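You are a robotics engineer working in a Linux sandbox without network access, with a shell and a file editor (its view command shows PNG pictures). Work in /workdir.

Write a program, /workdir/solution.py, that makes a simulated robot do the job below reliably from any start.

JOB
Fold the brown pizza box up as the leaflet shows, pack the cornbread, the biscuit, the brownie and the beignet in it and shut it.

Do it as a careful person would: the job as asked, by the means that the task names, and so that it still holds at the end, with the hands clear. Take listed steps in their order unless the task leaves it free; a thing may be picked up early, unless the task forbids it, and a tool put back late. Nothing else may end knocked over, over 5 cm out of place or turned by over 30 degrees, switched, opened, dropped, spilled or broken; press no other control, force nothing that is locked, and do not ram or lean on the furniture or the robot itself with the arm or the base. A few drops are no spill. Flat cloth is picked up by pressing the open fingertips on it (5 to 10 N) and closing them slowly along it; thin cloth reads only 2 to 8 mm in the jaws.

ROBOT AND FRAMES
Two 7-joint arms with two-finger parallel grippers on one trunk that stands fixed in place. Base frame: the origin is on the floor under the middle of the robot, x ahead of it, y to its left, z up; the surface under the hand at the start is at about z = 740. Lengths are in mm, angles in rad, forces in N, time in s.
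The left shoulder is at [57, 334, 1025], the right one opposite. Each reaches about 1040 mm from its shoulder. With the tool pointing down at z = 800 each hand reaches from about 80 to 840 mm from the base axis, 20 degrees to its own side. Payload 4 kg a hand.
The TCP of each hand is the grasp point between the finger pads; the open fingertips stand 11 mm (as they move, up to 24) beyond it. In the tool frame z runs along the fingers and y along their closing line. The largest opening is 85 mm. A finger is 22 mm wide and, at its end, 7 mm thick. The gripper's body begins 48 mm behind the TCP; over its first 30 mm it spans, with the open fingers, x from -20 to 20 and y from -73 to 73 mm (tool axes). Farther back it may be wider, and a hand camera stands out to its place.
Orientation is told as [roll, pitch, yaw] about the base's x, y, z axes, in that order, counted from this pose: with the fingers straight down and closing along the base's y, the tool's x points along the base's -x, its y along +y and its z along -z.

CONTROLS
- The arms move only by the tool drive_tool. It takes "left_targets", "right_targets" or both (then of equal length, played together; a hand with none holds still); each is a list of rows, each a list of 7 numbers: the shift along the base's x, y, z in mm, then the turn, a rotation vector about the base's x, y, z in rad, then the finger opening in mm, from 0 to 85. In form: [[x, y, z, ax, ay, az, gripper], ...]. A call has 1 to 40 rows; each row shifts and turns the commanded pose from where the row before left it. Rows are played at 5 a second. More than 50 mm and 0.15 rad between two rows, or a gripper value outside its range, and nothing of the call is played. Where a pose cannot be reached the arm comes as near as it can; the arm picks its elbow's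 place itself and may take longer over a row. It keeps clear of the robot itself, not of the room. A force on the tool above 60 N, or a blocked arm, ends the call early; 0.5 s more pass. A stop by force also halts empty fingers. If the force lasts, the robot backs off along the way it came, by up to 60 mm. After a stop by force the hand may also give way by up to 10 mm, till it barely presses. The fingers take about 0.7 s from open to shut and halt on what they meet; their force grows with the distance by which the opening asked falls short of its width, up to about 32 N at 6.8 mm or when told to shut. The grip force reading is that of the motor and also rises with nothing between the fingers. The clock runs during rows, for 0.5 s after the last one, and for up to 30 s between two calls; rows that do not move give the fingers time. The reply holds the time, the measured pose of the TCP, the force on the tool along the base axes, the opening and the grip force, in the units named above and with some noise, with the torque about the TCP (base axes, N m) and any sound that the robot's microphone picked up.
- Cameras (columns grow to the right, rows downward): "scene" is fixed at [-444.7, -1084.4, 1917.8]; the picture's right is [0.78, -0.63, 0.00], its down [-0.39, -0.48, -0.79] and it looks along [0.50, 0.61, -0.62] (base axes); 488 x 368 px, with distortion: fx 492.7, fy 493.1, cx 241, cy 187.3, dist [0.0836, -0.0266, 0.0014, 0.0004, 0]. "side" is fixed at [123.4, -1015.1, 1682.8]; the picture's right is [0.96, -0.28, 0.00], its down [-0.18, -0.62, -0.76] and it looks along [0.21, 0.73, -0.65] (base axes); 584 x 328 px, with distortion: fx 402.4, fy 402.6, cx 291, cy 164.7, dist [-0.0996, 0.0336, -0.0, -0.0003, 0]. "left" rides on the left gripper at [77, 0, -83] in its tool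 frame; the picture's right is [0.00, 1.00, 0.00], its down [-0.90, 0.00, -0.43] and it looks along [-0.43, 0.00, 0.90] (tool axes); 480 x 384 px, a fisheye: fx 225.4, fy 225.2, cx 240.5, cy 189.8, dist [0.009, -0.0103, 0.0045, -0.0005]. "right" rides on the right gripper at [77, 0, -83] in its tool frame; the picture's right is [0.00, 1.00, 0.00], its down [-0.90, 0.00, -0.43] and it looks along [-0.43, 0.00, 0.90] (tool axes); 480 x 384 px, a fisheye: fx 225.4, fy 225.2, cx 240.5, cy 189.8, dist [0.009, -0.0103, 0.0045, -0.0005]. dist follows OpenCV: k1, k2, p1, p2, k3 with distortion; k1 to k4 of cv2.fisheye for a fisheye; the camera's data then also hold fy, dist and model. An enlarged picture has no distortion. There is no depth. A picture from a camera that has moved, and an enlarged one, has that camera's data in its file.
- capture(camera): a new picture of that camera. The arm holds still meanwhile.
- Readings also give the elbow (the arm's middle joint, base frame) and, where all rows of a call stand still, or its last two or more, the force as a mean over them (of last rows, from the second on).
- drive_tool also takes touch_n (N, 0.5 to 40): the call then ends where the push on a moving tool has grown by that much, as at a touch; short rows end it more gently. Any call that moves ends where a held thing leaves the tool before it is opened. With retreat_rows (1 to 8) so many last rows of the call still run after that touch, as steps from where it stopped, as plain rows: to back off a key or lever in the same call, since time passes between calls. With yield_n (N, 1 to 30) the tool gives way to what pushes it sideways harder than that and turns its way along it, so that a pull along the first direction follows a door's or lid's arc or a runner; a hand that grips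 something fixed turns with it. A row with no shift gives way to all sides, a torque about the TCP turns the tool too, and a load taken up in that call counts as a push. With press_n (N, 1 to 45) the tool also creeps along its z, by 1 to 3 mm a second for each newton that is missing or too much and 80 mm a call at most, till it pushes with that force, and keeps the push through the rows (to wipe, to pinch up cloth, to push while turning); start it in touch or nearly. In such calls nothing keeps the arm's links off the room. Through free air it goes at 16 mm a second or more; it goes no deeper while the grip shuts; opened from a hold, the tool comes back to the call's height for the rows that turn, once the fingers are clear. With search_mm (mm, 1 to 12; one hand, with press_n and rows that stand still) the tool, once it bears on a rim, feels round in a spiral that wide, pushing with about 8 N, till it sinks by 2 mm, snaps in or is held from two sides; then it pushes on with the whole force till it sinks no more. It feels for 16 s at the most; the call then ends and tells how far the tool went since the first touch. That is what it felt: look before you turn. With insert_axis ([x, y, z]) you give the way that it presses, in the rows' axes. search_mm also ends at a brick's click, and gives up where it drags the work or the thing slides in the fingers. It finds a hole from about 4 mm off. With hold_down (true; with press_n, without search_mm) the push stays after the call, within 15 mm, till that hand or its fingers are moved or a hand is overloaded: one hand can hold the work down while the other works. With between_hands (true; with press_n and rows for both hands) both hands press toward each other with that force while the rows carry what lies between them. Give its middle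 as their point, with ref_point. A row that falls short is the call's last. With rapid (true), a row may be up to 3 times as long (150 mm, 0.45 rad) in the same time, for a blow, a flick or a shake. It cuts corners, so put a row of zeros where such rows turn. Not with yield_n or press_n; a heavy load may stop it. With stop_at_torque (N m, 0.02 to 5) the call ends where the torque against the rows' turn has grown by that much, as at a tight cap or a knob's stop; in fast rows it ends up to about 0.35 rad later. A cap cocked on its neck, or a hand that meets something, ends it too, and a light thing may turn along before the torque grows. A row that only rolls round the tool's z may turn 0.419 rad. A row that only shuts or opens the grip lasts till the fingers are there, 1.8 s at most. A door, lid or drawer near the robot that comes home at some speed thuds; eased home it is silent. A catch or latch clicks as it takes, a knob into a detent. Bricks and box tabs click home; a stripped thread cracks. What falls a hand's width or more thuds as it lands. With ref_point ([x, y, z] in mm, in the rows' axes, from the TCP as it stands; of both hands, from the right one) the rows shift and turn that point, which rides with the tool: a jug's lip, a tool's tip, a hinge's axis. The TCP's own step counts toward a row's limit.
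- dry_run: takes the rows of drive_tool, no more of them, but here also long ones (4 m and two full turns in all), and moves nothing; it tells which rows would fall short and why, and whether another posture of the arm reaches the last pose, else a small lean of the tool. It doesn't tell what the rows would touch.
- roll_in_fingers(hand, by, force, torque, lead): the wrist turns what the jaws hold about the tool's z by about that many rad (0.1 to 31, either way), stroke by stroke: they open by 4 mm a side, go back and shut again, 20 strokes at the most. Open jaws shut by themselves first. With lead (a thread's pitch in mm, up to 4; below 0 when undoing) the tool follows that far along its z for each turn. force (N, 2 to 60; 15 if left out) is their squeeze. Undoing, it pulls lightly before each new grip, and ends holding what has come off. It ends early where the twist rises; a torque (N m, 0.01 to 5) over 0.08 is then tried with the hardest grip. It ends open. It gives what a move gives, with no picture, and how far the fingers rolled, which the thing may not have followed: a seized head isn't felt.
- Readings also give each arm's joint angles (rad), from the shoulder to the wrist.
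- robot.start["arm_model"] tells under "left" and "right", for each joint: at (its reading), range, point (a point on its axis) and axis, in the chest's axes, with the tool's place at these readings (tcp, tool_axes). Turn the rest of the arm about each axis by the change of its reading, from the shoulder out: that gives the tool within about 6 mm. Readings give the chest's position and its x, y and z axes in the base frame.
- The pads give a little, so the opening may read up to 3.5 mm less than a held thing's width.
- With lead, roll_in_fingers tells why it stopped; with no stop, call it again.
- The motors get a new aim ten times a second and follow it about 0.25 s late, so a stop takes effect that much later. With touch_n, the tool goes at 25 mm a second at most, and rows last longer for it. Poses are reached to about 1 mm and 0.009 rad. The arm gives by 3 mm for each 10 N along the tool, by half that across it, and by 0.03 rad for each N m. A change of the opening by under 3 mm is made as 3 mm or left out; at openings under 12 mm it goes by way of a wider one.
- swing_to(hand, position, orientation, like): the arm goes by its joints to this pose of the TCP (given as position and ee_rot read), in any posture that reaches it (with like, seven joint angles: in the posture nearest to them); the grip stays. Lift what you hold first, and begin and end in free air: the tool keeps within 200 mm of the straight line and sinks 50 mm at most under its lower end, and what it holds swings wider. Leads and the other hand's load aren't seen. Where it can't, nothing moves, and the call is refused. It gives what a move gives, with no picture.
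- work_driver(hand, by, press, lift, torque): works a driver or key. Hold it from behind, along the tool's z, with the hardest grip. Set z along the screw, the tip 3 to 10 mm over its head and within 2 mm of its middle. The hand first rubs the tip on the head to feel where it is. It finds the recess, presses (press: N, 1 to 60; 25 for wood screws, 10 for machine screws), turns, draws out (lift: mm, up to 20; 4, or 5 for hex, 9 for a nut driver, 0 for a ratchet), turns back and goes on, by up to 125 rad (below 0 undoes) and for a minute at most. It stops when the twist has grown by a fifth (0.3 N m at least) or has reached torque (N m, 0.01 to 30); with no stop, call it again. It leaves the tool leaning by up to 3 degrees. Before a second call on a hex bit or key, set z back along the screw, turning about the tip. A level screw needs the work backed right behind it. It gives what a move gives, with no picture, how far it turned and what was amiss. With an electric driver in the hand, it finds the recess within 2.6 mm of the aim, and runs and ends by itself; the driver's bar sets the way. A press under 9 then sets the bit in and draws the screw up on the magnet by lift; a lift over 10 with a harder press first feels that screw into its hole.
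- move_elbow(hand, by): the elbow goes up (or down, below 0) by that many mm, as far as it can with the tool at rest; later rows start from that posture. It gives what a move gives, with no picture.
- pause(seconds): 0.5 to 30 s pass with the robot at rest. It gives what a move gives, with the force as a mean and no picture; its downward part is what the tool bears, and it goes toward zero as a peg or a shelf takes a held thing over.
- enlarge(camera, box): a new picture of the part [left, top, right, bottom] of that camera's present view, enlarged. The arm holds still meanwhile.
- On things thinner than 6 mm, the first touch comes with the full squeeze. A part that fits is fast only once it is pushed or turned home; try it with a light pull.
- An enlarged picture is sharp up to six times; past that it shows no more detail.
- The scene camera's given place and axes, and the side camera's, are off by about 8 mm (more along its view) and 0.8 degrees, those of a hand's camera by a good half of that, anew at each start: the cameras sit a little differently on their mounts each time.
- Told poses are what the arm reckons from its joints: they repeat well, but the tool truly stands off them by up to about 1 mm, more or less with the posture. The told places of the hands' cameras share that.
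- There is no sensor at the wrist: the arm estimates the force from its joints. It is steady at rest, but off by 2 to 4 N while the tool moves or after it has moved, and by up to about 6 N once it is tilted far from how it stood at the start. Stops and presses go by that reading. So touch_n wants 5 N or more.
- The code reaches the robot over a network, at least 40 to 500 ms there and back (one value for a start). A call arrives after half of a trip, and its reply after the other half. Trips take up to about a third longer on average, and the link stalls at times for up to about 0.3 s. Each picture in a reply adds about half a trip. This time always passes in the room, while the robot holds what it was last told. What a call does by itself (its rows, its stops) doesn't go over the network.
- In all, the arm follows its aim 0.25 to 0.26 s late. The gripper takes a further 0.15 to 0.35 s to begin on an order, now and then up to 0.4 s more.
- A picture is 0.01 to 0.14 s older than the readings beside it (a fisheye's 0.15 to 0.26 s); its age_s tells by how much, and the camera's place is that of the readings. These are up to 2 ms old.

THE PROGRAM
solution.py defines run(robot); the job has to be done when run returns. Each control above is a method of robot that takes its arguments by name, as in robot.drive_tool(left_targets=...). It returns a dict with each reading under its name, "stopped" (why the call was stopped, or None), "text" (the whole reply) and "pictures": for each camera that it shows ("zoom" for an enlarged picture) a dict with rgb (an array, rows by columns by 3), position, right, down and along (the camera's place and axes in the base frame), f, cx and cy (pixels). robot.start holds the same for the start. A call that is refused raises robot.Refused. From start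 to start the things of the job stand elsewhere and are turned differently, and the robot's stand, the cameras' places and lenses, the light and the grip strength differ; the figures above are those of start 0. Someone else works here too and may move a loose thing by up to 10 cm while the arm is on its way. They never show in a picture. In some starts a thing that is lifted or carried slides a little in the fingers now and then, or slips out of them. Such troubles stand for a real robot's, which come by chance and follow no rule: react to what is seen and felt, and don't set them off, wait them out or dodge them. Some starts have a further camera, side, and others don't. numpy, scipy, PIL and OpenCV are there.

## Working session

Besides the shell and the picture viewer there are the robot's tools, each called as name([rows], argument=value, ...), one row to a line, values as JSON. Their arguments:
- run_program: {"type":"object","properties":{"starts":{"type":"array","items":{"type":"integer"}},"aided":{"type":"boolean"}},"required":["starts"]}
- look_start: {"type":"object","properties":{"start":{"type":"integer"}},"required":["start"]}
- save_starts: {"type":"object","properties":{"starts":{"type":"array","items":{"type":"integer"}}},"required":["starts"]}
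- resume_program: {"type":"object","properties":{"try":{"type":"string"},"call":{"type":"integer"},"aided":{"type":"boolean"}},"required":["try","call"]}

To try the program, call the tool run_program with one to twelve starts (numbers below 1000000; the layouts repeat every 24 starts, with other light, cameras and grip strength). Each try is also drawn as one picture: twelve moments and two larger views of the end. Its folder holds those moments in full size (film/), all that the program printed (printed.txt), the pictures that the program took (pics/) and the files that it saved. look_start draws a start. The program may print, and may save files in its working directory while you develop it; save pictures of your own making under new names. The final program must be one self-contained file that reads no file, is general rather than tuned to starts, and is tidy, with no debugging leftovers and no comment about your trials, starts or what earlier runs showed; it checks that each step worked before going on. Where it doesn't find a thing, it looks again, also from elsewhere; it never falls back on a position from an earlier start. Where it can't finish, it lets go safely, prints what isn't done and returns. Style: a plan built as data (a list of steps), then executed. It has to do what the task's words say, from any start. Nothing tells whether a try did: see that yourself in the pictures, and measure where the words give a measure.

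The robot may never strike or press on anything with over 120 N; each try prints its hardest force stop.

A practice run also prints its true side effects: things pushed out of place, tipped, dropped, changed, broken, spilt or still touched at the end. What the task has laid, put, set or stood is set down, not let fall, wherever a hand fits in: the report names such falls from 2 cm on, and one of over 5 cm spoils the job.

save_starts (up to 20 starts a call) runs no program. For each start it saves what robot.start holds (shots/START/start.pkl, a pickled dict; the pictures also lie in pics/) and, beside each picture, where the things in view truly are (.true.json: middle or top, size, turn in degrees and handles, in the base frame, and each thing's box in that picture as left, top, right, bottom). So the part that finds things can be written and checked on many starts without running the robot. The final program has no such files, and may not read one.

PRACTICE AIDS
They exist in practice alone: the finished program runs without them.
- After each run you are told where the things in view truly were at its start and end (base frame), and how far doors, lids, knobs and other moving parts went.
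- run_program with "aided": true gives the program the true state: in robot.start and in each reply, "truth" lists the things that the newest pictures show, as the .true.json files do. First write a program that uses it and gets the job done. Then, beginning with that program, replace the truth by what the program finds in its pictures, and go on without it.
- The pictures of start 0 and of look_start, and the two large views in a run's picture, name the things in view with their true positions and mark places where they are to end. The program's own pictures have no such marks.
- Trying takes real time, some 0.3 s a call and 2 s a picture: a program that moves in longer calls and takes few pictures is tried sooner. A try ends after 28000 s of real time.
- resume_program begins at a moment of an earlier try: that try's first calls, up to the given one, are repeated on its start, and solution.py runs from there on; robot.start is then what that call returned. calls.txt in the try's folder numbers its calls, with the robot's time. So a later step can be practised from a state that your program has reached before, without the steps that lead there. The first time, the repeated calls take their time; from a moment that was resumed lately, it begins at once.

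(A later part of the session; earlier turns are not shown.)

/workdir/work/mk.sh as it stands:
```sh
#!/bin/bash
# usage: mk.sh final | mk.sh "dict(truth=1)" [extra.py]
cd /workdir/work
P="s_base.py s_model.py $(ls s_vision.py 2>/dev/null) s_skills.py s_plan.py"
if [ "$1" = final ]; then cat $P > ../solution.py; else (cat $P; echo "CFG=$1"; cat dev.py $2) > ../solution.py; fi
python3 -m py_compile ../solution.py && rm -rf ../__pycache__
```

run_program(starts=[9,15,11,8], aided=true)

```text
start 9: the program ran to its end; ended at 129 s after 108 calls; force stops 0; side effects: none; picture: runs/024_start9/film.png
truly, at the start (base frame, mm): brown pizza box middle [463.0, -234.0, 741.0], turned 155.0 degrees; cornbread middle [398.0, 188.0, 764.0], turned -89.0 degrees; brown pizza box inside top [462.0, -235.0, 743.0], turned 155.0 degrees; biscuit middle [394.0, 104.0, 765.0], turned -93.0 degrees; brownie middle [483.0, 184.0, 762.0], turned -96.0 degrees; beignet middle [479.0, 99.0, 764.0], turned -86.0 degrees; brown pizza box right side middle [360.0, -185.0, 741.0], turned to -0.0 degrees (shut 90.0, open 0.0); blue serving board middle [438.0, 144.0, 745.0], turned -93.0 degrees; brown pizza box right front ear middle [410.0, -79.0, 741.0], turned to -0.0 degrees (shut 90.0, open 0.0); brown pizza box front wall middle [514.0, -126.0, 741.0], turned to -0.0 degrees (shut 90.0, open 0.0); box leaflet middle [639.0, 285.0, 873.0], turned -90.0 degrees; brown pizza box wall top middle [527.0, -98.0, 741.0], turned to -0.0 degrees (shut 90.0, open 0.0); brown pizza box inner wall middle [540.0, -71.0, 741.0], turned to -0.0 degrees (shut 90.0, open 0.0); brown pizza box right back ear middle [310.0, -291.0, 741.0], turned to 0.0 degrees (shut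 90.0, open 0.0); brown pizza box back wall middle [412.0, -342.0, 741.0], turned to -0.0 degrees (shut 90.0, open 0.0); brown pizza box left side middle [566.0, -283.0, 741.0], turned to -0.0 degrees (shut 90.0, open 0.0)
truly, at the end (base frame, mm): brown pizza box middle [474.0, -187.0, 742.0], turned 174.0 degrees; cornbread middle [398.0, 188.0, 764.0], turned -89.0 degrees; brown pizza box inside top [474.0, -189.0, 743.0], turned 174.0 degrees; biscuit middle [394.0, 104.0, 765.0], turned -93.0 degrees; brownie middle [483.0, 184.0, 762.0], turned -96.0 degrees; beignet middle [479.0, 99.0, 764.0], turned -86.0 degrees; brown pizza box lid middle [451.0, -419.0, 741.0], turned to 0.0 degrees (shut 90.0, open 0.0); brown pizza box back wall middle [463.0, -306.0, 742.0], turned to -0.0 degrees (shut 90.0, open 0.0); brown pizza box front wall middle [486.0, -68.0, 742.0], turned to 0.0 degrees (shut 90.0, open 0.0); brown pizza box right lid wing middle [348.0, -413.0, 742.0], turned to 0.7 degrees (shut 90.0, open 0.0); brown pizza box left lid wing middle [554.0, -433.0, 742.0], turned to 0.4 degrees (shut 90.0, open 0.0); brown pizza box right side middle [360.0, -176.0, 742.0], turned to 0.1 degrees (shut 90.0, open 0.0); brown pizza box left side middle [588.0, -198.0, 742.0], turned to 0.2 degrees (shut 90.0, open 0.0); brown pizza box wall top middle [489.0, -38.0, 742.0], turned to 0.0 degrees (shut 90.0, open 0.0); brown pizza box lid flap middle [441.0, -528.0, 742.0], turned to 0.2 degrees (shut 90.0, open 0.0); brown pizza box left back ear middle [576.0, -315.0, 742.0], turned to 0.1 degrees (shut 90.0, open 0.0)
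truly, parts that move: brown pizza box right side turns from 90 (shut) to 0 (open) degrees: -0 at the start, -0 to 0.1 on the way, 0.1 at the end; brown pizza box right front ear turns from 90 (shut) to 0 (open) degrees: -0 at the start, -0 to -0 on the way, 0 at the end; brown pizza box front wall turns from 90 (shut) to 0 (open) degrees: -0 at the start, -0 to -0 on the way, 0 at the end; brown pizza box wall top turns from 90 (shut) to 0 (open) degrees: -0 at the start, -0 to -0 on the way, 0 at the end; brown pizza box inner wall turns from 90 (shut) to 0 (open) degrees: -0 at the start, -0 to -0 on the way, -0 at the end; brown pizza box right back ear turns from 90 (shut) to 0 (open) degrees: 0 at the start, 0 to 0.1 on the way, 0.1 at the end; brown pizza box back wall turns from 90 (shut) to 0 (open) degrees: -0 at the start, -0 to -0 on the way, -0 at the end; brown pizza box left side turns from 90 (shut) to 0 (open) degrees: -0 at the start, -0 to 0.2 on the way, 0.2 at the end
items() if abs(a)>2}); return ok
  File "solution.py", line 641, in carry_out
    square_up(job, *step.station)
    ~~~~~~~~~^^^^^^^^^^^^^^^^^^^^
  File "solution.py", line 322, in square_up
    raise Trouble("the box does not slide into place")
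<run_path>.Trouble: the box does not slide into place

END fold the far wall up {'NW': 0, 'nfe': 0, 'FR': 0, 'WT': 0, 'IW': 0, 'nbe': 0, 'BW': 0, 'FW': 0, 'nwg': 1, 'lid': 0, 'fbe': 0, 'flap': 0, 'fwg': 0}

start 15: the program ran to its end; ended at 670 s after 333 calls; force stops 0; side effects: none; picture: runs/024_start15/film.png
truly, at the start (base frame, mm): brown pizza box middle [353.0, -334.0, 741.0], turned -175.0 degrees; cornbread middle [350.0, 34.0, 764.0], turned 79.0 degrees; brown pizza box inside top [354.0, -336.0, 743.0], turned -175.0 degrees; biscuit middle [373.0, 116.0, 765.0], turned 75.0 degrees; brownie middle [268.0, 57.0, 762.0], turned 72.0 degrees; beignet middle [291.0, 139.0, 764.0], turned 82.0 degrees; box leaflet middle [539.0, 135.0, 873.0], turned -90.0 degrees; brown pizza box left front ear middle [457.0, -208.0, 741.0], turned to -0.0 degrees (shut 90.0, open 0.0); brown pizza box left side middle [467.0, -325.0, 741.0], turned to -0.0 degrees (shut 90.0, open 0.0); brown pizza box front wall middle [343.0, -216.0, 741.0], turned to -0.0 degrees (shut 90.0, open 0.0); brown pizza box wall top middle [341.0, -185.0, 741.0], turned to -0.0 degrees (shut 90.0, open 0.0); brown pizza box inner wall middle [338.0, -154.0, 741.0], turned to -0.0 degrees (shut 90.0, open 0.0); brown pizza box left back ear middle [477.0, -442.0, 741.0], turned to 0.0 degrees (shut 90.0, open 0.0); blue serving board middle [321.0, 86.0, 745.0], turned 75.0 degrees; brown pizza box back wall middle [363.0, -453.0, 741.0], turned to -0.0 degrees (shut 90.0, open 0.0); brown pizza box right front ear middle [230.0, -227.0, 741.0], turned to -0.0 degrees (shut 90.0, open 0.0)
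truly, at the end (base frame, mm): brown pizza box middle [370.0, -203.0, 741.0], turned 180.0 degrees; cornbread middle [406.0, -241.0, 757.0], turned 90.0 degrees; brown pizza box inside top [370.0, -205.0, 743.0], turned 180.0 degrees; biscuit middle [334.0, -241.0, 758.0], turned 89.0 degrees; brownie middle [406.0, -169.0, 755.0], turned 90.0 degrees; beignet middle [335.0, -169.0, 757.0], turned 89.0 degrees; brown pizza box lid middle [370.0, -209.0, 794.0], turned to 92.6 degrees (shut 90.0, open 0.0); brown pizza box wall top middle [371.0, -115.0, 796.0], turned to 90.6 degrees (shut 90.0, open 0.0); brown pizza box lid flap middle [371.0, -122.0, 768.0], turned to 87.5 degrees (shut 90.0, open 0.0); brown pizza box inner wall middle [371.0, -118.0, 769.0], turned to 88.6 degrees (shut 90.0, open 0.0); brown pizza box front wall middle [371.0, -111.0, 769.0], turned to 89.5 degrees (shut 90.0, open 0.0); brown pizza box right lid wing middle [288.0, -206.0, 772.0], turned to 89.9 degrees (shut 90.0, open 0.0); brown pizza box left lid wing middle [453.0, -206.0, 772.0], turned to 88.5 degrees (shut 90.0, open 0.0); brown pizza box right side middle [284.0, -203.0, 769.0], turned to 89.5 degrees (shut 90.0, open 0.0); brown pizza box right front ear middle [313.0, -115.0, 769.0], turned to 89.6 degrees (shut 90.0, open 0.0); brown pizza box left side middle [457.0, -203.0, 769.0], turned to 89.5 degrees (shut 90.0, open 0.0)
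truly, parts that move: brown pizza box left front ear turns from 90 (shut) to 0 (open) degrees: -0 at the start, -19.2 to 138.8 on the way, 89.6 at the end; brown pizza box left side turns from 90 (shut) to 0 (open) degrees: -0 at the start, -0 to 143.2 on the way, 89.5 at the end; brown pizza box front wall turns from 90 (shut) to 0 (open) degrees: -0 at the start, -0.1 to 90.6 on the way, 89.5 at the end; brown pizza box wall top turns from 90 (shut) to 0 (open) degrees: -0 at the start, -0.3 to 94.5 on the way, 90.6 at the end; brown pizza box inner wall turns from 90 (shut) to 0 (open) degrees: -0 at the start, -0 to 122.5 on the way, 88.6 at the end; brown pizza box left back ear turns from 90 (shut) to 0 (open) degrees: 0 at the start, -19.2 to 141.7 on the way, 89.6 at the end; brown pizza box back wall turns from 90 (shut) to 0 (open) degrees: -0 at the start, -0.7 to 90.4 on the way, 89.2 at the end; brown pizza box right front ear turns from 90 (shut) to 0 (open) degrees: -0 at the start, -14.7 to 138.5 on the way, 89.6 at the end
END shut the lid {'ffe': 90, 'FW': 90, 'FR': 90, 'WT': 91, 'IW': 89, 'fbe': 90, 'BW': 89, 'nfe': 90, 'NW': 90, 'lid': 93, 'nwg': 90, 'nbe': 90, 'flap': 88, 'fwg': 88}

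start 11: the program ran to its end; ended at 564 s after 269 calls; force stops 0; side effects: cornbread is still touched; picture: runs/024_start11/film.png
truly, at the start (base frame, mm): brown pizza box middle [538.0, -241.0, 741.0], turned -166.0 degrees; cornbread middle [512.0, 128.0, 764.0], turned 93.0 degrees; brown pizza box inside top [538.0, -242.0, 743.0], turned -166.0 degrees; biscuit middle [513.0, 213.0, 765.0], turned 89.0 degrees; brownie middle [427.0, 130.0, 762.0], turned 86.0 degrees; beignet middle [428.0, 215.0, 764.0], turned 96.0 degrees; brown pizza box front wall middle [510.0, -125.0, 741.0], turned to -0.0 degrees (shut 90.0, open 0.0); box leaflet middle [677.0, 169.0, 873.0], turned -87.0 degrees; blue serving board middle [470.0, 171.0, 745.0], turned 89.0 degrees; brown pizza box wall top middle [502.0, -95.0, 741.0], turned to -0.0 degrees (shut 90.0, open 0.0); brown pizza box right front ear middle [399.0, -154.0, 741.0], turned to -0.0 degrees (shut 90.0, open 0.0); brown pizza box right side middle [427.0, -268.0, 741.0], turned to -0.0 degrees (shut 90.0, open 0.0); brown pizza box inner wall middle [495.0, -65.0, 741.0], turned to -0.0 degrees (shut 90.0, open 0.0); brown pizza box left front ear middle [621.0, -100.0, 741.0], turned to -0.0 degrees (shut 90.0, open 0.0); brown pizza box left side middle [649.0, -214.0, 741.0], turned to -0.0 degrees (shut 90.0, open 0.0); brown pizza box back wall middle [566.0, -357.0, 741.0], turned to -0.0 degrees (shut 90.0, open 0.0)
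truly, at the end (base frame, mm): brown pizza box middle [525.0, -178.0, 741.0], turned 179.0 degrees; cornbread middle [556.0, -201.0, 829.0], turned 89.0 degrees; brown pizza box inside top [525.0, -180.0, 743.0], turned 179.0 degrees; biscuit middle [513.0, 213.0, 765.0], turned 89.0 degrees; brownie middle [427.0, 130.0, 762.0], turned 86.0 degrees; beignet middle [428.0, 215.0, 764.0], turned 96.0 degrees; brown pizza box left side middle [612.0, -179.0, 769.0], turned to 89.2 degrees (shut 90.0, open 0.0); brown pizza box left back ear middle [582.0, -270.0, 769.0], turned to 84.8 degrees (shut 90.0, open 0.0); brown pizza box wall top middle [526.0, -90.0, 797.0], turned to 89.7 degrees (shut 90.0, open 0.0); brown pizza box back wall middle [524.0, -292.0, 758.0], turned to 35.7 degrees (shut 90.0, open 0.0); brown pizza box inner wall middle [526.0, -94.0, 769.0], turned to 89.6 degrees (shut 90.0, open 0.0); brown pizza box right back ear middle [466.0, -268.0, 769.0], turned to 85.0 degrees (shut 90.0, open 0.0); brown pizza box left front ear middle [583.0, -90.0, 769.0], turned to 89.6 degrees (shut 90.0, open 0.0); brown pizza box front wall middle [526.0, -86.0, 769.0], turned to 89.5 degrees (shut 90.0, open 0.0); brown pizza box right side middle [438.0, -177.0, 769.0], turned to 89.3 degrees (shut 90.0, open 0.0); brown pizza box lid flap middle [522.0, -455.0, 898.0], turned to 55.0 degrees (shut 90.0, open 0.0)
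truly, parts that move: brown pizza box front wall turns from 90 (shut) to 0 (open) degrees: -0 at the start, -0.1 to 90.6 on the way, 89.5 at the end; brown pizza box wall top turns from 90 (shut) to 0 (open) degrees: -0 at the start, -0 to 94.5 on the way, 89.7 at the end; brown pizza box right front ear turns from 90 (shut) to 0 (open) degrees: -0 at the start, -14.7 to 139.4 on the way, 89.6 at the end; brown pizza box right side turns from 90 (shut) to 0 (open) degrees: -0 at the start, -0 to 141.8 on the way, 89.3 at the end; brown pizza box inner wall turns from 90 (shut) to 0 (open) degrees: -0 at the start, -0 to 122.4 on the way, 89.6 at the end; brown pizza box left front ear turns from 90 (shut) to 0 (open) degrees: -0 at the start, -18.6 to 135.2 on the way, 89.6 at the end; brown pizza box left side turns from 90 (shut) to 0 (open) degrees: -0 at the start, -0 to 143 on the way, 89.2 at the end; brown pizza box back wall turns from 90 (shut) to 0 (open) degrees: -0 at the start, -1.2 to 88.6 on the way, 35.7 at the end
^^^^^^^^^^^^^^^^^^^^^^^^^^^^^^
  File "solution.py", line 573, in pack
    arms.travel(25, left=inside(90, grip))
    ~~~~~~~~~~~^^^^^^^^^^^^^^^^^^^^^^^^^^^
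  File "solution.py", line 170, in travel
    raise Trouble("a hand cannot reach its place")
<run_path>.Trouble: a hand cannot reach its place

END pack the cornbread {'FR': 90, 'WT': 90, 'nfe': 90, 'NW': 89, 'IW': 90, 'ffe': 90, 'FW': 89, 'BW': 36, 'nbe': 85, 'nwg': 90, 'lid': 0, 'flap': 55, 'fwg': 89, 'fbe': 85}

start 8: the program ran to its end; ended at 163 s after 108 calls; force stops 0; side effects: none; picture: runs/024_start8/film.png
truly, at the start (base frame, mm): brown pizza box middle [495.0, -123.0, 741.0], turned 170.0 degrees; cornbread middle [338.0, 275.0, 764.0], turned -94.0 degrees; brown pizza box inside top [494.0, -125.0, 743.0], turned 170.0 degrees; biscuit middle [326.0, 191.0, 765.0], turned -98.0 degrees; brownie middle [422.0, 263.0, 762.0], turned -101.0 degrees; beignet middle [410.0, 179.0, 764.0], turned -91.0 degrees; box leaflet middle [589.0, 335.0, 873.0], turned -90.0 degrees; brown pizza box left side middle [607.0, -142.0, 741.0], turned to -0.0 degrees (shut 90.0, open 0.0); brown pizza box back wall middle [475.0, -241.0, 741.0], turned to -0.0 degrees (shut 90.0, open 0.0); brown pizza box left back ear middle [588.0, -258.0, 741.0], turned to 0.0 degrees (shut 90.0, open 0.0); brown pizza box front wall middle [514.0, -5.0, 741.0], turned to -0.0 degrees (shut 90.0, open 0.0); brown pizza box right side middle [382.0, -104.0, 741.0], turned to -0.0 degrees (shut 90.0, open 0.0); brown pizza box left front ear middle [626.0, -26.0, 741.0], turned to -0.0 degrees (shut 90.0, open 0.0); brown pizza box wall top middle [519.0, 25.0, 741.0], turned to -0.0 degrees (shut 90.0, open 0.0); brown pizza box right back ear middle [363.0, -220.0, 741.0], turned to 0.0 degrees (shut 90.0, open 0.0); brown pizza box right front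 ear middle [402.0, 12.0, 741.0], turned to -0.0 degrees (shut 90.0, open 0.0)
truly, at the end (base frame, mm): brown pizza box middle [418.0, -170.0, 742.0], turned 176.0 degrees; cornbread middle [338.0, 275.0, 764.0], turned -94.0 degrees; brown pizza box inside top [418.0, -172.0, 743.0], turned 176.0 degrees; biscuit middle [326.0, 191.0, 765.0], turned -98.0 degrees; brownie middle [422.0, 263.0, 762.0], turned -101.0 degrees; beignet middle [410.0, 179.0, 764.0], turned -91.0 degrees; brown pizza box lid middle [402.0, -403.0, 741.0], turned to 0.0 degrees (shut 90.0, open 0.0); brown pizza box back wall middle [410.0, -289.0, 742.0], turned to -0.0 degrees (shut 90.0, open 0.0); brown pizza box front wall middle [426.0, -51.0, 742.0], turned to 0.0 degrees (shut 90.0, open 0.0); brown pizza box right lid wing middle [299.0, -399.0, 742.0], turned to 0.1 degrees (shut 90.0, open 0.0); brown pizza box left lid wing middle [505.0, -413.0, 742.0], turned to 0.1 degrees (shut 90.0, open 0.0); brown pizza box left side middle [532.0, -178.0, 742.0], turned to 0.0 degrees (shut 90.0, open 0.0); brown pizza box right side middle [304.0, -162.0, 742.0], turned to 0.0 degrees (shut 90.0, open 0.0); brown pizza box wall top middle [428.0, -20.0, 742.0], turned to 0.0 degrees (shut 90.0, open 0.0); brown pizza box lid flap middle [395.0, -512.0, 742.0], turned to 0.2 degrees (shut 90.0, open 0.0); brown pizza box right back ear middle [296.0, -280.0, 742.0], turned to 0.0 degrees (shut 90.0, open 0.0)
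truly, parts that move: brown pizza box left side turns from 90 (shut) to 0 (open) degrees: -0 at the start, -0 to -0 on the way, 0 at the end; brown pizza box back wall turns from 90 (shut) to 0 (open) degrees: -0 at the start, -0 to -0 on the way, -0 at the end; brown pizza box left back ear turns from 90 (shut) to 0 (open) degrees: 0 at the start, 0 to 0 on the way, 0 at the end; brown pizza box front wall turns from 90 (shut) to 0 (open) degrees: -0 at the start, -0 to -0 on the way, 0 at the end; brown pizza box right side turns from 90 (shut) to 0 (open) degrees: -0 at the start, -0 to 0.1 on the way, 0 at the end; brown pizza box left front ear turns from 90 (shut) to 0 (open) degrees: -0 at the start, -0 to -0 on the way, 0 at the end; brown pizza box wall top turns from 90 (shut) to 0 (open) degrees: -0 at the start, -0 to -0 on the way, 0 at the end; brown pizza box right back ear turns from 90 (shut) to 0 (open) degrees: 0 at the start, 0 to 0 on the way, 0 at the end
items() if abs(a)>2}); return ok
  File "solution.py", line 641, in carry_out
    square_up(job, *step.station)
    ~~~~~~~~~^^^^^^^^^^^^^^^^^^^^
  File "solution.py", line 322, in square_up
    raise Trouble("the box does not slide into place")
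<run_path>.Trouble: the box does not slide into place

END fold the far wall up {'FW': 0, 'BW': 0, 'fbe': 0, 'FR': 0, 'NW': 0, 'ffe': 0, 'WT': 0, 'nbe': 0, 'nfe': 0, 'nwg': 0, 'lid': 0, 'IW': 0, 'fwg': 0, 'flap': 0}
```

```bash
cd /workdir
grep -v "^ t.* tra " runs/024_start9/log.txt | cut -c1-200 | head -60
```

```text
===== 0 find the blank t0.0 real 0
LOOK 1 [ 463.  -234.   -25.3] lE[135,282,1436] j7 -0.8 rE[52,-336,1445] j7 -0.2 
table 304 51.0
LOOK 2 [ 462.9 -234.   -25.2] lE[222,218,1397] j7 -0.8 rE[144,-341,1437] j7 -0.0 
LOOK 3 [ 463.1 -234.   -25.2] lE[289,132,1317] j7 -0.5 rE[103,-344,1443] j7 -0.2 
LOOK 4 [ 463.  -234.   -25.3] lE[271,59,1268] j7 -2.0 rE[137,-344,1438] j7 -1.5 
  -> True {}
===== 1 fold the far wall up t21.3 real 25
 t26 dra drag:309 l[1,20,2] F[-3,0,9] w0/22 e[1,0,7] r[0,-220,3] F[-4,-1,21] w0/22 e[0,0,8] | 
 t30 dra drag:310 l[-41,62,2] F[2,-2,9] w0/22 e[3,-2,7] r[77,-145,3] F[-5,-8,17] w0/22 e[0,-3,8] | box(478,-193,741,-11,0) nwg1
LOOK 5 [ 478.6 -192.   -10.9] lE[270,60,1270] j7 -2.0 rE[142,-338,1437] j7 -1.5 
LOOK 6 [ 478.6 -192.   -10.9] lE[269,74,1285] j7 -2.2 rE[193,-335,1424] j7 -1.4 
 t41 dra drag:309 l[0,20,2] F[-2,2,10] w0/22 e[0,-0,7] r[0,-219,3] F[-4,0,18] w0/22 e[0,1,8] | 
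 t42 dra drag:310 l[-30,21,2] F[4,0,6] w0/23 e[4,-0,7] r[17,-214,2] F[-9,-3,19] w0/22 e[-2,-1,7] | box(476,-188,741,-7,0)
LOOK 7 [ 475.6 -188.    -7.3] lE[271,74,1284] j7 -2.2 rE[190,-335,1425] j7 -1.4 
 t51 dra drag:309 l[1,21,2] F[-4,4,11] w0/22 e[1,0,7] r[0,-220,3] F[-5,0,16] w0/22 e[0,1,8] | box(476,-188,741,-7,0)
 t53 dra drag:310 l[-23,19,3] F[4,1,9] w0/22 e[6,-0,8] r[5,-219,3] F[-8,-2,17] w0/22 e[-2,-1,8] | box(475,-187,741,-6,0)
LOOK 8 [ 474.8 -187.    -6. ] lE[261,77,1294] j7 -2.2 rE[200,-336,1422] j7 -1.3 
 t62 dra drag:309 l[-0,20,2] F[-3,1,11] w0/22 e[-0,-0,7] r[1,-221,3] F[-4,0,18] w0/22 e[0,-1,8] | box(475,-187,741,-6,0)
 t63 dra drag:310 l[-22,19,3] F[5,0,7] w0/22 e[5,0,8] r[1,-221,3] F[-7,-0,19] w0/22 e[-2,-1,8] | 
LOOK 9 [ 474.2 -187.    -6. ] lE[261,76,1293] j7 -2.2 rE[202,-334,1421] j7 -1.3 
 t72 dra drag:309 l[1,20,2] F[-4,2,11] w0/22 e[1,0,7] r[-0,-220,3] F[-4,1,16] w0/22 e[-0,1,8] | box(474,-187,741,-6,0)
 t73 dra drag:310 l[-22,19,2] F[4,-0,9] w0/22 e[5,0,7] r[0,-220,3] F[-8,-1,17] w0/22 e[-3,0,8] | 
LOOK 10 [ 474.2 -187.    -6. ] lE[261,78,1295] j7 -2.2 rE[202,-335,1421] j7 -1.3 
 t82 dra drag:309 l[-0,20,2] F[-3,2,13] w0/22 e[-0,-0,7] r[0,-219,2] F[-4,1,17] w0/21 e[0,1,8] | box(474,-187,741,-6,0)
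 t84 dra drag:310 l[-21,18,2] F[5,-0,9] w0/22 e[6,0,7] r[0,-220,2] F[-9,-0,19] w0/22 e[-3,0,7] | 
LOOK 11 [ 474.  -187.    -5.8] lE[260,77,1295] j7 -2.2 rE[201,-337,1421] j7 -1.3 
 t93 dra drag:309 l[0,20,2] F[-3,2,12] w0/22 e[-0,-0,7] r[-0,-220,3] F[-5,0,18] w0/22 e[-0,0,8] | box(474,-187,741,-6,0)
 t94 dra drag:310 l[-21,18,2] F[4,-0,9] w0/22 e[5,-0,7] r[-0,-220,3] F[-8,0,19] w0/22 e[-3,-0,8] | 
LOOK 12 [ 474.  -187.    -5.8] lE[261,76,1294] j7 -2.2 rE[203,-334,1420] j7 -1.3 
 t103 dra drag:309 l[0,20,2] F[-3,3,13] w0/22 e[1,-0,7] r[0,-220,3] F[-4,1,18] w0/22 e[0,1,8] | box(474,-187,741,-6,0)
 t105 dra drag:310 l[-20,19,2] F[6,1,9] w0/22 e[6,0,7] r[0,-220,3] F[-8,1,19] w0/22 e[-2,0,8] | 
LOOK 13 [ 474.  -187.    -5.8] lE[259,76,1295] j7 -2.2 rE[203,-338,1421] j7 -1.3 
 t113 dra drag:309 l[-0,20,2] F[-2,2,10] w0/22 e[-0,-0,7] r[-0,-220,3] F[-4,-0,17] w0/22 e[-0,-0,8] | 
 t115 dra drag:310 l[-21,18,3] F[4,-1,7] w0/22 e[5,-1,8] r[0,-220,3] F[-7,-1,18] w0/22 e[-3,-0,8] | 
LOOK 14 [ 474.  -186.8   -5.6] lE[262,77,1294] j7 -2.2 rE[203,-336,1421] j7 -1.3 
 t123 dra drag:309 l[0,20,2] F[-2,3,10] w0/22 e[0,0,7] r[0,-220,3] F[-8,1,18] w0/22 e[0,0,8] | box(474,-187,741,-6,0)
 t125 dra drag:310 l[-21,18,2] F[5,2,8] w0/22 e[5,-0,7] r[0,-220,3] F[-10,1,19] w0/22 e[-2,-0,8] | 
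LOOK 15 [ 474.  -187.    -5.5] lE[258,75,1295] j7 -2.2 rE[204,-337,1420] j7 -1.3 
Traceback (most recent call last):
  File "solution.py", line 764, in run
    try: _run(Spy(robot))
         ~~~~^^^^^^^^^^^^
  File "solution.py", line 651, in run
    if not carry_out(job, step):
           ~~~~~~~~~^^^^^^^^^^^
  File "solution.py", line 750, in carry_out
    ok=_carry(job,step); log('  ->',ok,{AB[n]:round(a) for n,a in job.box.angles.items() if abs(a)>2}); return ok
  File "solution.py", line 641, in carry_out
    square_up(job, *step.station)
    ~~~~~~~~~^^^^^^^^^^^^^^^^^^^^
  File "solution.py", line 322, in square_up
    raise Trouble("the box does not slide into place")
<run_path>.Trouble: the box does not slide into place
```

```bash
cd /workdir; grep -v "^ t.* tra .*| *$" runs/024_start15/log.txt | cut -c1-190 | head -150
```

```text
===== 0 find the blank t0.0 real 0
 t6 tra unwind:197 l[455,69,298] F[-0,0,-2] w0/21 | beig(291,139,764,0) bisc(373,116,765,0) box(353,-334,741,5,0) brow(268,57,762,0) corn(350,34,764,0)
LOOK 1 [ 353.4 -334.4    4.8] lE[118,261,1436] j7 -0.7 rE[52,-334,1446] j7 -0.2 
table 204 -78.0
LOOK 2 [ 353.4 -334.4    4.8] lE[191,182,1396] j7 -0.6 rE[146,-376,1434] j7 -0.1 
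LOOK 3 [ 353.3 -334.4    4.8] lE[156,40,1314] j7 -1.2 rE[113,-421,1432] j7 0.7 
LOOK 4 [ 353.4 -334.4    4.8] lE[162,-4,1260] j7 -2.6 rE[158,-417,1425] j7 -0.9 
  -> True {}
===== 1 fold the far wall up t25.6 real 31
 t31 dra drag:309 l[0,19,3] F[-1,6,9] w0/16 e[-0,-1,8] r[-1,-219,2] F[-3,3,18] w0/16 e[-1,1,8] | 
 t33 dra drag:310 l[3,38,3] F[-0,-3,7] w0/16 e[-2,-5,8] r[-15,-201,2] F[4,-5,14] w0/16 e[4,-5,7] | box(351,-321,741,3,0)
 t34 tra drag:311 l[4,43,91] F[-0,1,-1] w0/21 r[-20,-195,90] F[1,1,-1] w0/22 | box(351,-320,742,2,0)
LOOK 5 [ 351.  -319.6    2.4] lE[161,-5,1259] j7 -2.6 rE[157,-416,1425] j7 -0.8 
LOOK 6 [ 351.  -319.6    2.4] lE[158,35,1309] j7 -2.2 rE[284,-346,1381] j7 -1.6 
 t45 pre crease:374 l[-20,9,7] F[-1,4,12] w0/16 e[0,-1,9] r[155,-10,-1] F[-2,-1,9] w0/22 e[0,0,4] | box(351,-320,741,2,0)
 t46 pre crease:374 l[-20,8,6] F[-3,9,26] w0/16 e[0,-2,20] | box(352,-321,741,2,0)
 t47 pre crease:374 l[-19,7,7] F[-4,13,36] w0/16 e[1,-3,27] | box(352,-322,741,2,0)
 t50  crease:377 r[147,-10,-1] F[14,0,1] w0/21 e[11,0,4] l[-19,6,6] F[-8,14,36] w0/16 e[-3,-4,27] | box(352,-323,741,2,0)
 t52  crease:378 r[123,-11,44] F[9,-2,4] w0/20 e[6,-1,5] | FW54 box(352,-324,741,2,0)
 t55  crease:379 r[159,-9,0] F[1,0,2] w0/20 | FW23
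 t59  crease:381 r[102,-10,44] F[4,-0,-1] w0/21 | FW89 box(352,-325,741,2,0)
 t61  crease:385 r[60,-10,30] F[5,1,13] w0/21 e[4,0,7] | FW140 fbe-9 ffe-9
 t70  crease:387 l[-19,4,7] F[-7,9,34] w0/16 r[59,-10,28] F[3,-0,10] w0/21 | FW143 fbe-19 ffe-19
 t73  crease:388 r[135,-10,103] F[-2,1,-1] w0/21 | FW85 fbe-7 ffe-7
 t74 tra crease:390 l[-16,9,101] F[0,-0,-1] w0/21 | FW84 box(353,-323,741,2,0)
LOOK 7 [ 353.4 -323.2    2.1] lE[167,-4,1257] j7 -2.6 rE[138,-419,1429] j7 -0.9 
  -> True {'FW': 84, 'fbe': -7, 'ffe': -7}
===== 2 fold the near wall up t77.9 real 98
 t84 dra drag:309 l[-0,20,3] F[-2,4,9] w0/16 e[-0,-0,8] r[0,-220,3] F[-1,1,17] w0/16 e[0,1,8] | 
 t86 dra drag:310 l[32,24,3] F[-5,-0,9] w0/16 e[-3,-4,8] r[24,-214,3] F[-4,-3,14] w0/16 e[-1,-2,8] | box(375,-318,741,2,0)
 t88 tra drag:311 l[35,29,89] F[1,1,-1] w0/21 r[24,-211,90] F[2,-0,-0] w0/22 | box(375,-317,742,2,0)
LOOK 8 [ 374.8 -317.4    1.8] lE[171,-3,1257] j7 -2.6 rE[141,-419,1428] j7 -0.9 
LOOK 9 [ 374.8 -317.4    1.8] lE[82,-31,1239] j7 -2.7 rE[213,-455,1397] j7 -1.0 
 t98 pre crease:374 r[20,-10,6] F[-1,-1,19] w0/16 e[0,0,8] l[-156,10,-0] F[-1,1,3] w0/21 e[-1,-0,4] | box(375,-317,741,2,0)
 t100 pre crease:374 r[20,-10,6] F[-3,-1,36] w0/16 e[0,0,14] | 
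 t102  crease:377 l[-146,8,-0] F[-12,-1,4] w0/21 e[-11,-2,4] r[20,-10,6] F[4,2,35] w0/16 e[4,0,14] | 
 t105  crease:378 l[-126,9,41] F[-9,-1,4] w0/21 e[-9,-1,2] | NW49
 t107  crease:379 l[-160,10,1] F[-1,-1,-2] w0/21 | NW21
 t111  crease:381 l[-104,10,43] F[-4,1,-3] w0/21 e[-3,0,-1] | NW86
 t113  crease:385 l[-61,9,29] F[-6,3,8] w0/21 e[-5,-1,7] | NW139 nbe-7 nfe-8
 t122  crease:387 l[-60,9,28] F[-5,2,7] w0/21 r[21,-11,6] F[4,1,35] w0/16 | NW142 nbe-15 nfe-15
 t125  crease:388 l[-137,11,104] F[-0,0,-2] w0/21 | NW84 nbe-1 nfe-1
 t127 tra crease:390 r[16,-11,101] F[-1,1,-0] w0/21 | box(374,-318,742,2,0)
LOOK 10 [ 374.  -317.6    1.8] lE[179,0,1258] j7 -2.5 rE[152,-424,1424] j7 -1.0 
  -> True {'NW': 84, 'FW': 84, 'fbe': -7, 'ffe': -7}
===== 3 fold the back ears in t129.6 real 172
LOOK 11 [ 374.  -317.6    1.8] lE[178,33,1299] j7 -2.2 rE[179,-426,1417] j7 -1.1 
 t136 pre fold_ears:414 l[1,39,6] F[-3,3,11] w0/16 e[-0,-1,8] | box(374,-318,741,2,0)
 t138 pre fold_ears:414 l[2,38,5] F[-5,9,25] w0/16 e[0,-2,18] | box(375,-319,741,2,0)
 t149  fold_ears:420 r[47,-61,22] F[0,-1,0] w0/21 | FW82 box(374,-320,741,1,0) fbe142
 t158  fold_ears:421 l[2,37,5] F[-5,5,23] w0/16 r[47,-61,23] F[0,-0,0] w0/21 | FW81 box(374,-321,741,1,0)
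 t161  fold_ears:422 r[58,-127,101] F[1,1,-0] w0/21 | FW80 fbe84
 t174  fold_ears:420 r[-47,-62,23] F[3,-1,0] w0/21 | NW82 box(375,-321,741,1,0) nbe139
 t182  fold_ears:421 l[2,36,5] F[-4,4,23] w0/16 r[-47,-61,22] F[2,-1,1] w0/21 | 
 t186  fold_ears:422 r[-58,-127,100] F[-0,2,0] w0/21 | NW81 nbe82
 t187 tra fold_ears:423 l[1,40,101] F[-0,-1,1] w0/21 | box(375,-320,741,1,0)
LOOK 12 [ 374.8 -320.2    1.3] lE[179,1,1258] j7 -2.5 rE[152,-422,1425] j7 -1.0 
  -> True {'NW': 81, 'nbe': 82, 'FW': 80, 'fbe': 84, 'ffe': -7}
===== 4 fold the front ears in t190.7 real 252
LOOK 13 [ 374.8 -320.2    1.3] lE[167,46,1316] j7 -2.3 rE[190,-441,1409] j7 -1.0 
 t198 pre fold_ears:414 r[0,-40,5] F[-2,1,19] w0/16 e[0,0,8] | 
 t199 pre fold_ears:414 r[0,-40,5] F[-2,2,24] w0/16 e[0,0,10] | 
 t210  fold_ears:420 l[47,61,22] F[-0,1,-1] w0/21 | FW83 ffe139
 t219  fold_ears:421 l[47,61,22] F[-0,1,-1] w0/21 r[0,-40,5] F[-2,1,25] w0/16 | FW82 ffe138
 t222  fold_ears:422 l[59,127,101] F[0,2,1] w0/20 | FW81 ffe82
 t234  fold_ears:420 l[-47,61,23] F[-1,0,-1] w0/21 | NW82 nfe138
 t243  fold_ears:421 l[-47,61,23] F[-1,0,-1] w0/21 r[1,-40,5] F[-1,1,25] w0/16 | NW81
 t246  fold_ears:422 l[-59,127,101] F[0,2,1] w0/21 | nfe81
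LOOK 14 [ 375.  -320.2    1.3] lE[180,-1,1256] j7 -2.5 rE[151,-428,1424] j7 -1.0 
  -> True {'NW': 81, 'nbe': 82, 'nfe': 81, 'FW': 81, 'fbe': 84, 'ffe': 82}
===== 5 roll the front wall t250.5 real 342
LOOK 15 [ 375.  -320.2    1.3] lE[202,109,1354] j7 -0.8 rE[188,-428,1414] j7 -1.2 
 t259 pre roll_front:451 r[1,-31,5] F[-1,4,17] w0/16 e[0,-0,7] l[-1,221,-1] F[-2,2,5] w0/21 e[-1,0,4] | 
 t260 pre roll_front:451 r[1,-31,4] F[-4,4,38] w0/16 e[0,-0,14] | 
 t262  roll_front:453 l[1,211,-0] F[-2,14,10] w0/21 e[1,9,4] r[1,-31,4] F[-6,-1,38] w0/16 e[1,-3,14] | 
 t266  roll_front:454 l[1,180,49] F[-2,6,9] w0/21 e[1,4,4] | IW55 WT11 box(375,-321,741,1,0)
 t268  roll_front:455 l[-1,227,8] F[1,0,1] w0/21 | IW24 WT0
 t271  roll_front:456 l[0,191,43] F[1,2,-1] w0/22 | FR7 IW46 WT9
 t273  roll_front:457 l[0,153,77] F[1,4,-2] w0/21 | FR33 IW49 WT11 box(375,-320,741,1,0)
 t276  roll_front:458 l[0,88,79] F[1,-0,2] w38/0 | FR86 FW80 IW47 NW80 WT10 ffe89 nfe88
 t278  roll_front:460 l[0,75,52] F[2,0,3] w39/1 e[0,-1,4] | FR90 IW85 WT13 ffe90 nfe91
 t280  roll_front:462 l[0,74,47] F[-1,3,12] w40/4 e[0,-2,11] | FR91 FW81 IW99 WT11 ffe91
 t281  roll_front:462 l[0,74,45] F[-2,8,20] w40/11 e[0,-2,16] | IW104 NW81 WT12
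 t283  roll_front:462 l[0,75,43] F[-4,8,23] w37/19 e[0,-4,20] | FW82 IW108 NW82 WT15
 t284  roll_front:462 l[0,77,42] F[-3,5,26] w30/25 e[0,-5,22] | FR90 FW83 IW110 NW83 WT17 box(376,-320,741,1,0)
 t285  roll_front:462 l[0,79,39] F[-3,1,24] w28/19 e[0,-7,22] | FW84 IW114 NW84 WT20 ffe90 nfe90
 t287 set roll_front:463 l[1,81,35] F[-1,1,19] w25/21 e[1,-6,17] | FW85 IW117 NW85 WT27
 t290  roll_front:464 l[1,87,26] F[-1,6,16] w12/11 e[1,-1,14] | FW87 IW122 NW87 WT51
 t291 tra roll_front:469 r[0,-27,71] F[1,-1,-1] w0/20 | FW88 IW121 NW88 WT59
 t292  roll_front:470 r[-68,89,91] F[0,-1,1] w0/22 | IW120 WT60
 t294 tra roll_front:471 r[-68,89,79] F[-1,-0,3] w0/22 | IW119
 t296 pre roll_front:472 r[-68,89,62] F[-0,-1,10] w0/15 e[1,-0,3] | box(376,-321,741,1,0)
 t297 pre roll_front:472 r[-68,88,58] F[0,-2,37] w0/16 e[0,-1,11] | BW-1 FW89 IW93 NW89 WT88 box(376,-321,742,1,0) !heard: click, click
 t298 pre roll_front:472 r[-68,88,58] F[-1,-3,42] w0/16 e[0,-1,13] | IW90 WT90
 t307  roll_front:473 l[1,88,20] F[-1,4,10] w10/16 r[-68,88,58] F[-1,-2,42] w0/16 | FW90 IW86 NW90 WT94 box(375,-321,742,1,0)
 t309 tra roll_front:474 r[1,-30,130] F[-0,1,1] w0/21 | BW0
 t312 set let_go:188 l[2,88,23] F[-0,1,-2] w45/0 e[1,-0,8] | WT93 box(376,-321,741,1,0)
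LOOK 16 [ 375.7 -320.9    1.2] lE[192,5,1257] j7 -2.6 rE[150,-428,1424] j7 -1.0 
  -> True {'FR': 90, 'WT': 93, 'IW': 86, 'NW': 90, 'nbe': 82, 'nfe': 90, 'FW': 90, 'fbe': 84, 'ffe': 90}
===== 6 fold the near wing t317.6 real 444
 t324 dra drag:309 l[-1,19,3] F[-1,3,10] w0/16 e[-1,-1,8] r[0,-220,2] F[-1,2,18] w0/16 e[0,-0,7] | 
 t327 dra drag:310 l[-4,125,3] F[-2,-2,11] w0/16 e[1,-4,8] r[-6,-116,2] F[1,-10,18] w0/16 e[4,-5,7] | box(373,-242,741,1,0)
 t329 tra drag:311 l[-6,130,90] F[1,1,-1] w0/13 r[-10,-110,89] F[0,0,1] w0/21 | box(373,-240,742,1,0)
LOOK 17 [ 372.7 -240.1    0.7] lE[186,9,1266] j7 -2.5 rE[154,-425,1424] j7 -1.0 
LOOK 18 [ 372.7 -239.9    0.6] lE[179,43,1309] j7 -2.4 rE[136,-389,1435] j7 -1.2 
 t340 dra drag:309 l[0,20,3] F[-2,6,11] w0/16 e[0,-0,8] r[0,-220,3] F[0,2,16] w0/16 e[0,0,8] | box(373,-240,741,1,0)
 t343 dra drag:310 l[-5,62,3] F[1,-5,10] w0/16 e[1,-6,8] r[-6,-178,2] F[4,-7,19] w0/16 e[3,-5,8] | box(369,-208,741,1,0)
 t344 tra drag:311 l[-7,68,90] F[-1,1,-0] w0/13 r[-10,-171,90] F[2,-0,1] w0/21 | box(369,-207,741,0,0)
LOOK 19 [ 368.6 -206.6    0.4] lE[178,43,1309] j7 -2.4 rE[139,-388,1434] j7 -1.2 
LOOK 20 [ 368.6 -206.6    0.3] lE[114,-42,1214] j7 -2.8 rE[205,-498,1382] j7 -0.8 
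 t355 pre crease:374 r[20,-250,6] F[-2,1,21] w0/16 e[0,-1,9] l[-143,-232,3] F[-1,2,5] w0/14 e[-1,-1,5] | box(369,-207,742,0,0)
 t356 pre crease:374 r[20,-250,6] F[-4,2,38] w0/16 e[0,-1,15] | 
 t358  crease:377 l[-133,-232,3] F[-10,5,6] w0/13 e[-11,-2,5] r[19,-250,6] F[1,3,37] w0/16 e[4,-0,15] | 
 t361  crease:378 l[-118,-232,36] F[-8,3,3] w0/14 e[-10,-2,2] | nwg45
 t364  crease:379 l[-146,-232,3] F[1,-0,0] w0/14 | nwg18
 t368  crease:381 l[-100,-232,35] F[-3,1,-1] w0/14 e[-4,-1,-1] | nwg83
 t370  crease:385 l[-60,-232,19] F[-2,0,4] w0/13 e[-2,-2,3] | box(369,-207,741,0,0) nwg150
 t379  crease:387 l[-60,-232,19] F[-1,-0,4] w0/14 r[20,-250,6] F[1,3,37] w0/16 | fbe83 nwg152
 t382  crease:388 l[-124,-232,103] F[1,0,-2] w0/14 | box(369,-207,742,0,0) nwg90
 t384 tra crease:390 r[15,-250,101] F[-2,1,-1] w0/21 | box(368,-207,742,0,0)
LOOK 21 [ 368.4 -206.9    0.5] lE[168,64,1332] j7 -2.4 rE[129,-376,1437] j7 -1.3 
  -> True {'FR': 90, 'WT': 93, 'IW': 86, 'NW': 90, 'nwg': 90, 'nbe': 82, 'nfe': 90, 'FW': 90, 'fbe': 83, 'ffe': 90}
===== 7 fold the far wing t387.1 real 553
LOOK 22 [ 368.3 -207.1    0.5] lE[201,-30,1191] j7 -2.5 rE[282,-424,1369] j7 -1.4 
 t394 pre crease:374 l[-19,-232,7] F[-0,2,6] w0/16 e[1,-1,8] r[142,-250,-1] F[-1,-0,7] w0/21 e[0,0,4] | box(368,-208,742,0,0)
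 t396 pre crease:374 l[-19,-234,6] F[-2,8,18] w0/16 e[1,-3,19] | box(369,-210,742,0,0)
 t398 pre crease:374 l[-18,-236,6] F[-4,12,29] w0/16 e[2,-5,31] | box(369,-212,742,0,0)
 t399 pre crease:374 l[-18,-237,6] F[-4,13,34] w0/16 e[2,-6,35] | box(370,-213,742,0,0)
 t401  crease:377 r[133,-251,-1] F[15,-1,1] w0/21 e[11,-1,4] l[-18,-238,6] F[-9,14,34] w0/16 e[-2,-7,35] | box(370,-214,742,0,0)
 t404  crease:378 r[114,-251,37] F[8,-1,4] w0/21 e[6,-1,6] | fwg56
 t407  crease:379 r[146,-251,0] F[2,1,0] w0/21 | box(370,-215,742,0,0) fwg25
 t411  crease:381 r[99,-250,36] F[4,-1,-2] w0/21 | box(371,-215,742,0,0) fwg87
 t413  crease:385 r[61,-250,21] F[3,-0,5] w0/21 e[1,0,3] | fwg148
 t421  crease:387 l[-18,-240,6] F[-8,10,32] w0/16 r[61,-250,21] F[3,-0,4] w0/21 | box(371,-216,742,0,0) fwg149
 t425  crease:388 r[123,-250,104] F[1,0,0] w0/22 | fwg89
 t426 tra crease:390 l[-16,-231,100] F[-0,0,-1] w0/14 | box(371,-212,742,0,0)
LOOK 23 [ 370.6 -212.4    0.4] lE[168,63,1331] j7 -2.4 rE[126,-386,1437] j7 -1.3 
  -> True {'FR': 90, 'WT': 93, 'IW': 86, 'NW': 90, 'nwg': 90, 'nbe': 82, 'nfe': 90, 'FW': 90, 'fwg': 89, 'fbe': 83, 'ffe': 90}
===== 8 fold the flap t430.6 real 620
LOOK 24 [ 370.6 -212.4    0.3] lE[210,-23,1197] j7 -2.5 rE[146,-537,1381] j7 0.4 
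 t440 pre crease:374 l[0,-216,7] F[-2,5,7] w0/16 e[1,-1,8] r[-0,-380,-1] F[-0,2,9] w0/21 e[-0,-0,4] | box(371,-213,741,0,0)
 t441 pre crease:374 l[1,-217,7] F[-4,9,17] w0/16 e[1,-2,20] | box(372,-215,741,0,0)
 t443 pre crease:374 l[2,-221,7] F[-6,12,29] w0/16 e[2,-5,32] | box(373,-217,741,0,0)
 t444 pre crease:374 l[2,-221,7] F[-7,14,32] w0/16 e[2,-6,35] | box(373,-218,742,0,0)
 t446  crease:377 r[0,-376,-1] F[-0,-23,2] w0/21 e[-0,-15,4] l[2,-222,6] F[-7,20,35] w0/16 e[3,-3,35] | box(373,-219,741,0,0)
 t449  crease:378 r[-0,-352,40] F[-0,-12,15] w0/21 e[-0,-7,8] | box(373,-219,742,0,0) flap62
 t452  crease:379 r[-0,-383,-0] F[1,0,1] w0/21 | box(374,-221,742,0,0) flap28
 t456  crease:381 r[0,-334,34] F[0,-2,-1] w0/21 | flap99
 t458  crease:385 r[0,-310,29] F[2,-1,2] w0/20 | flap131
 t461  crease:388 r[-1,-361,101] F[0,-1,1] w0/21 | flap67
```

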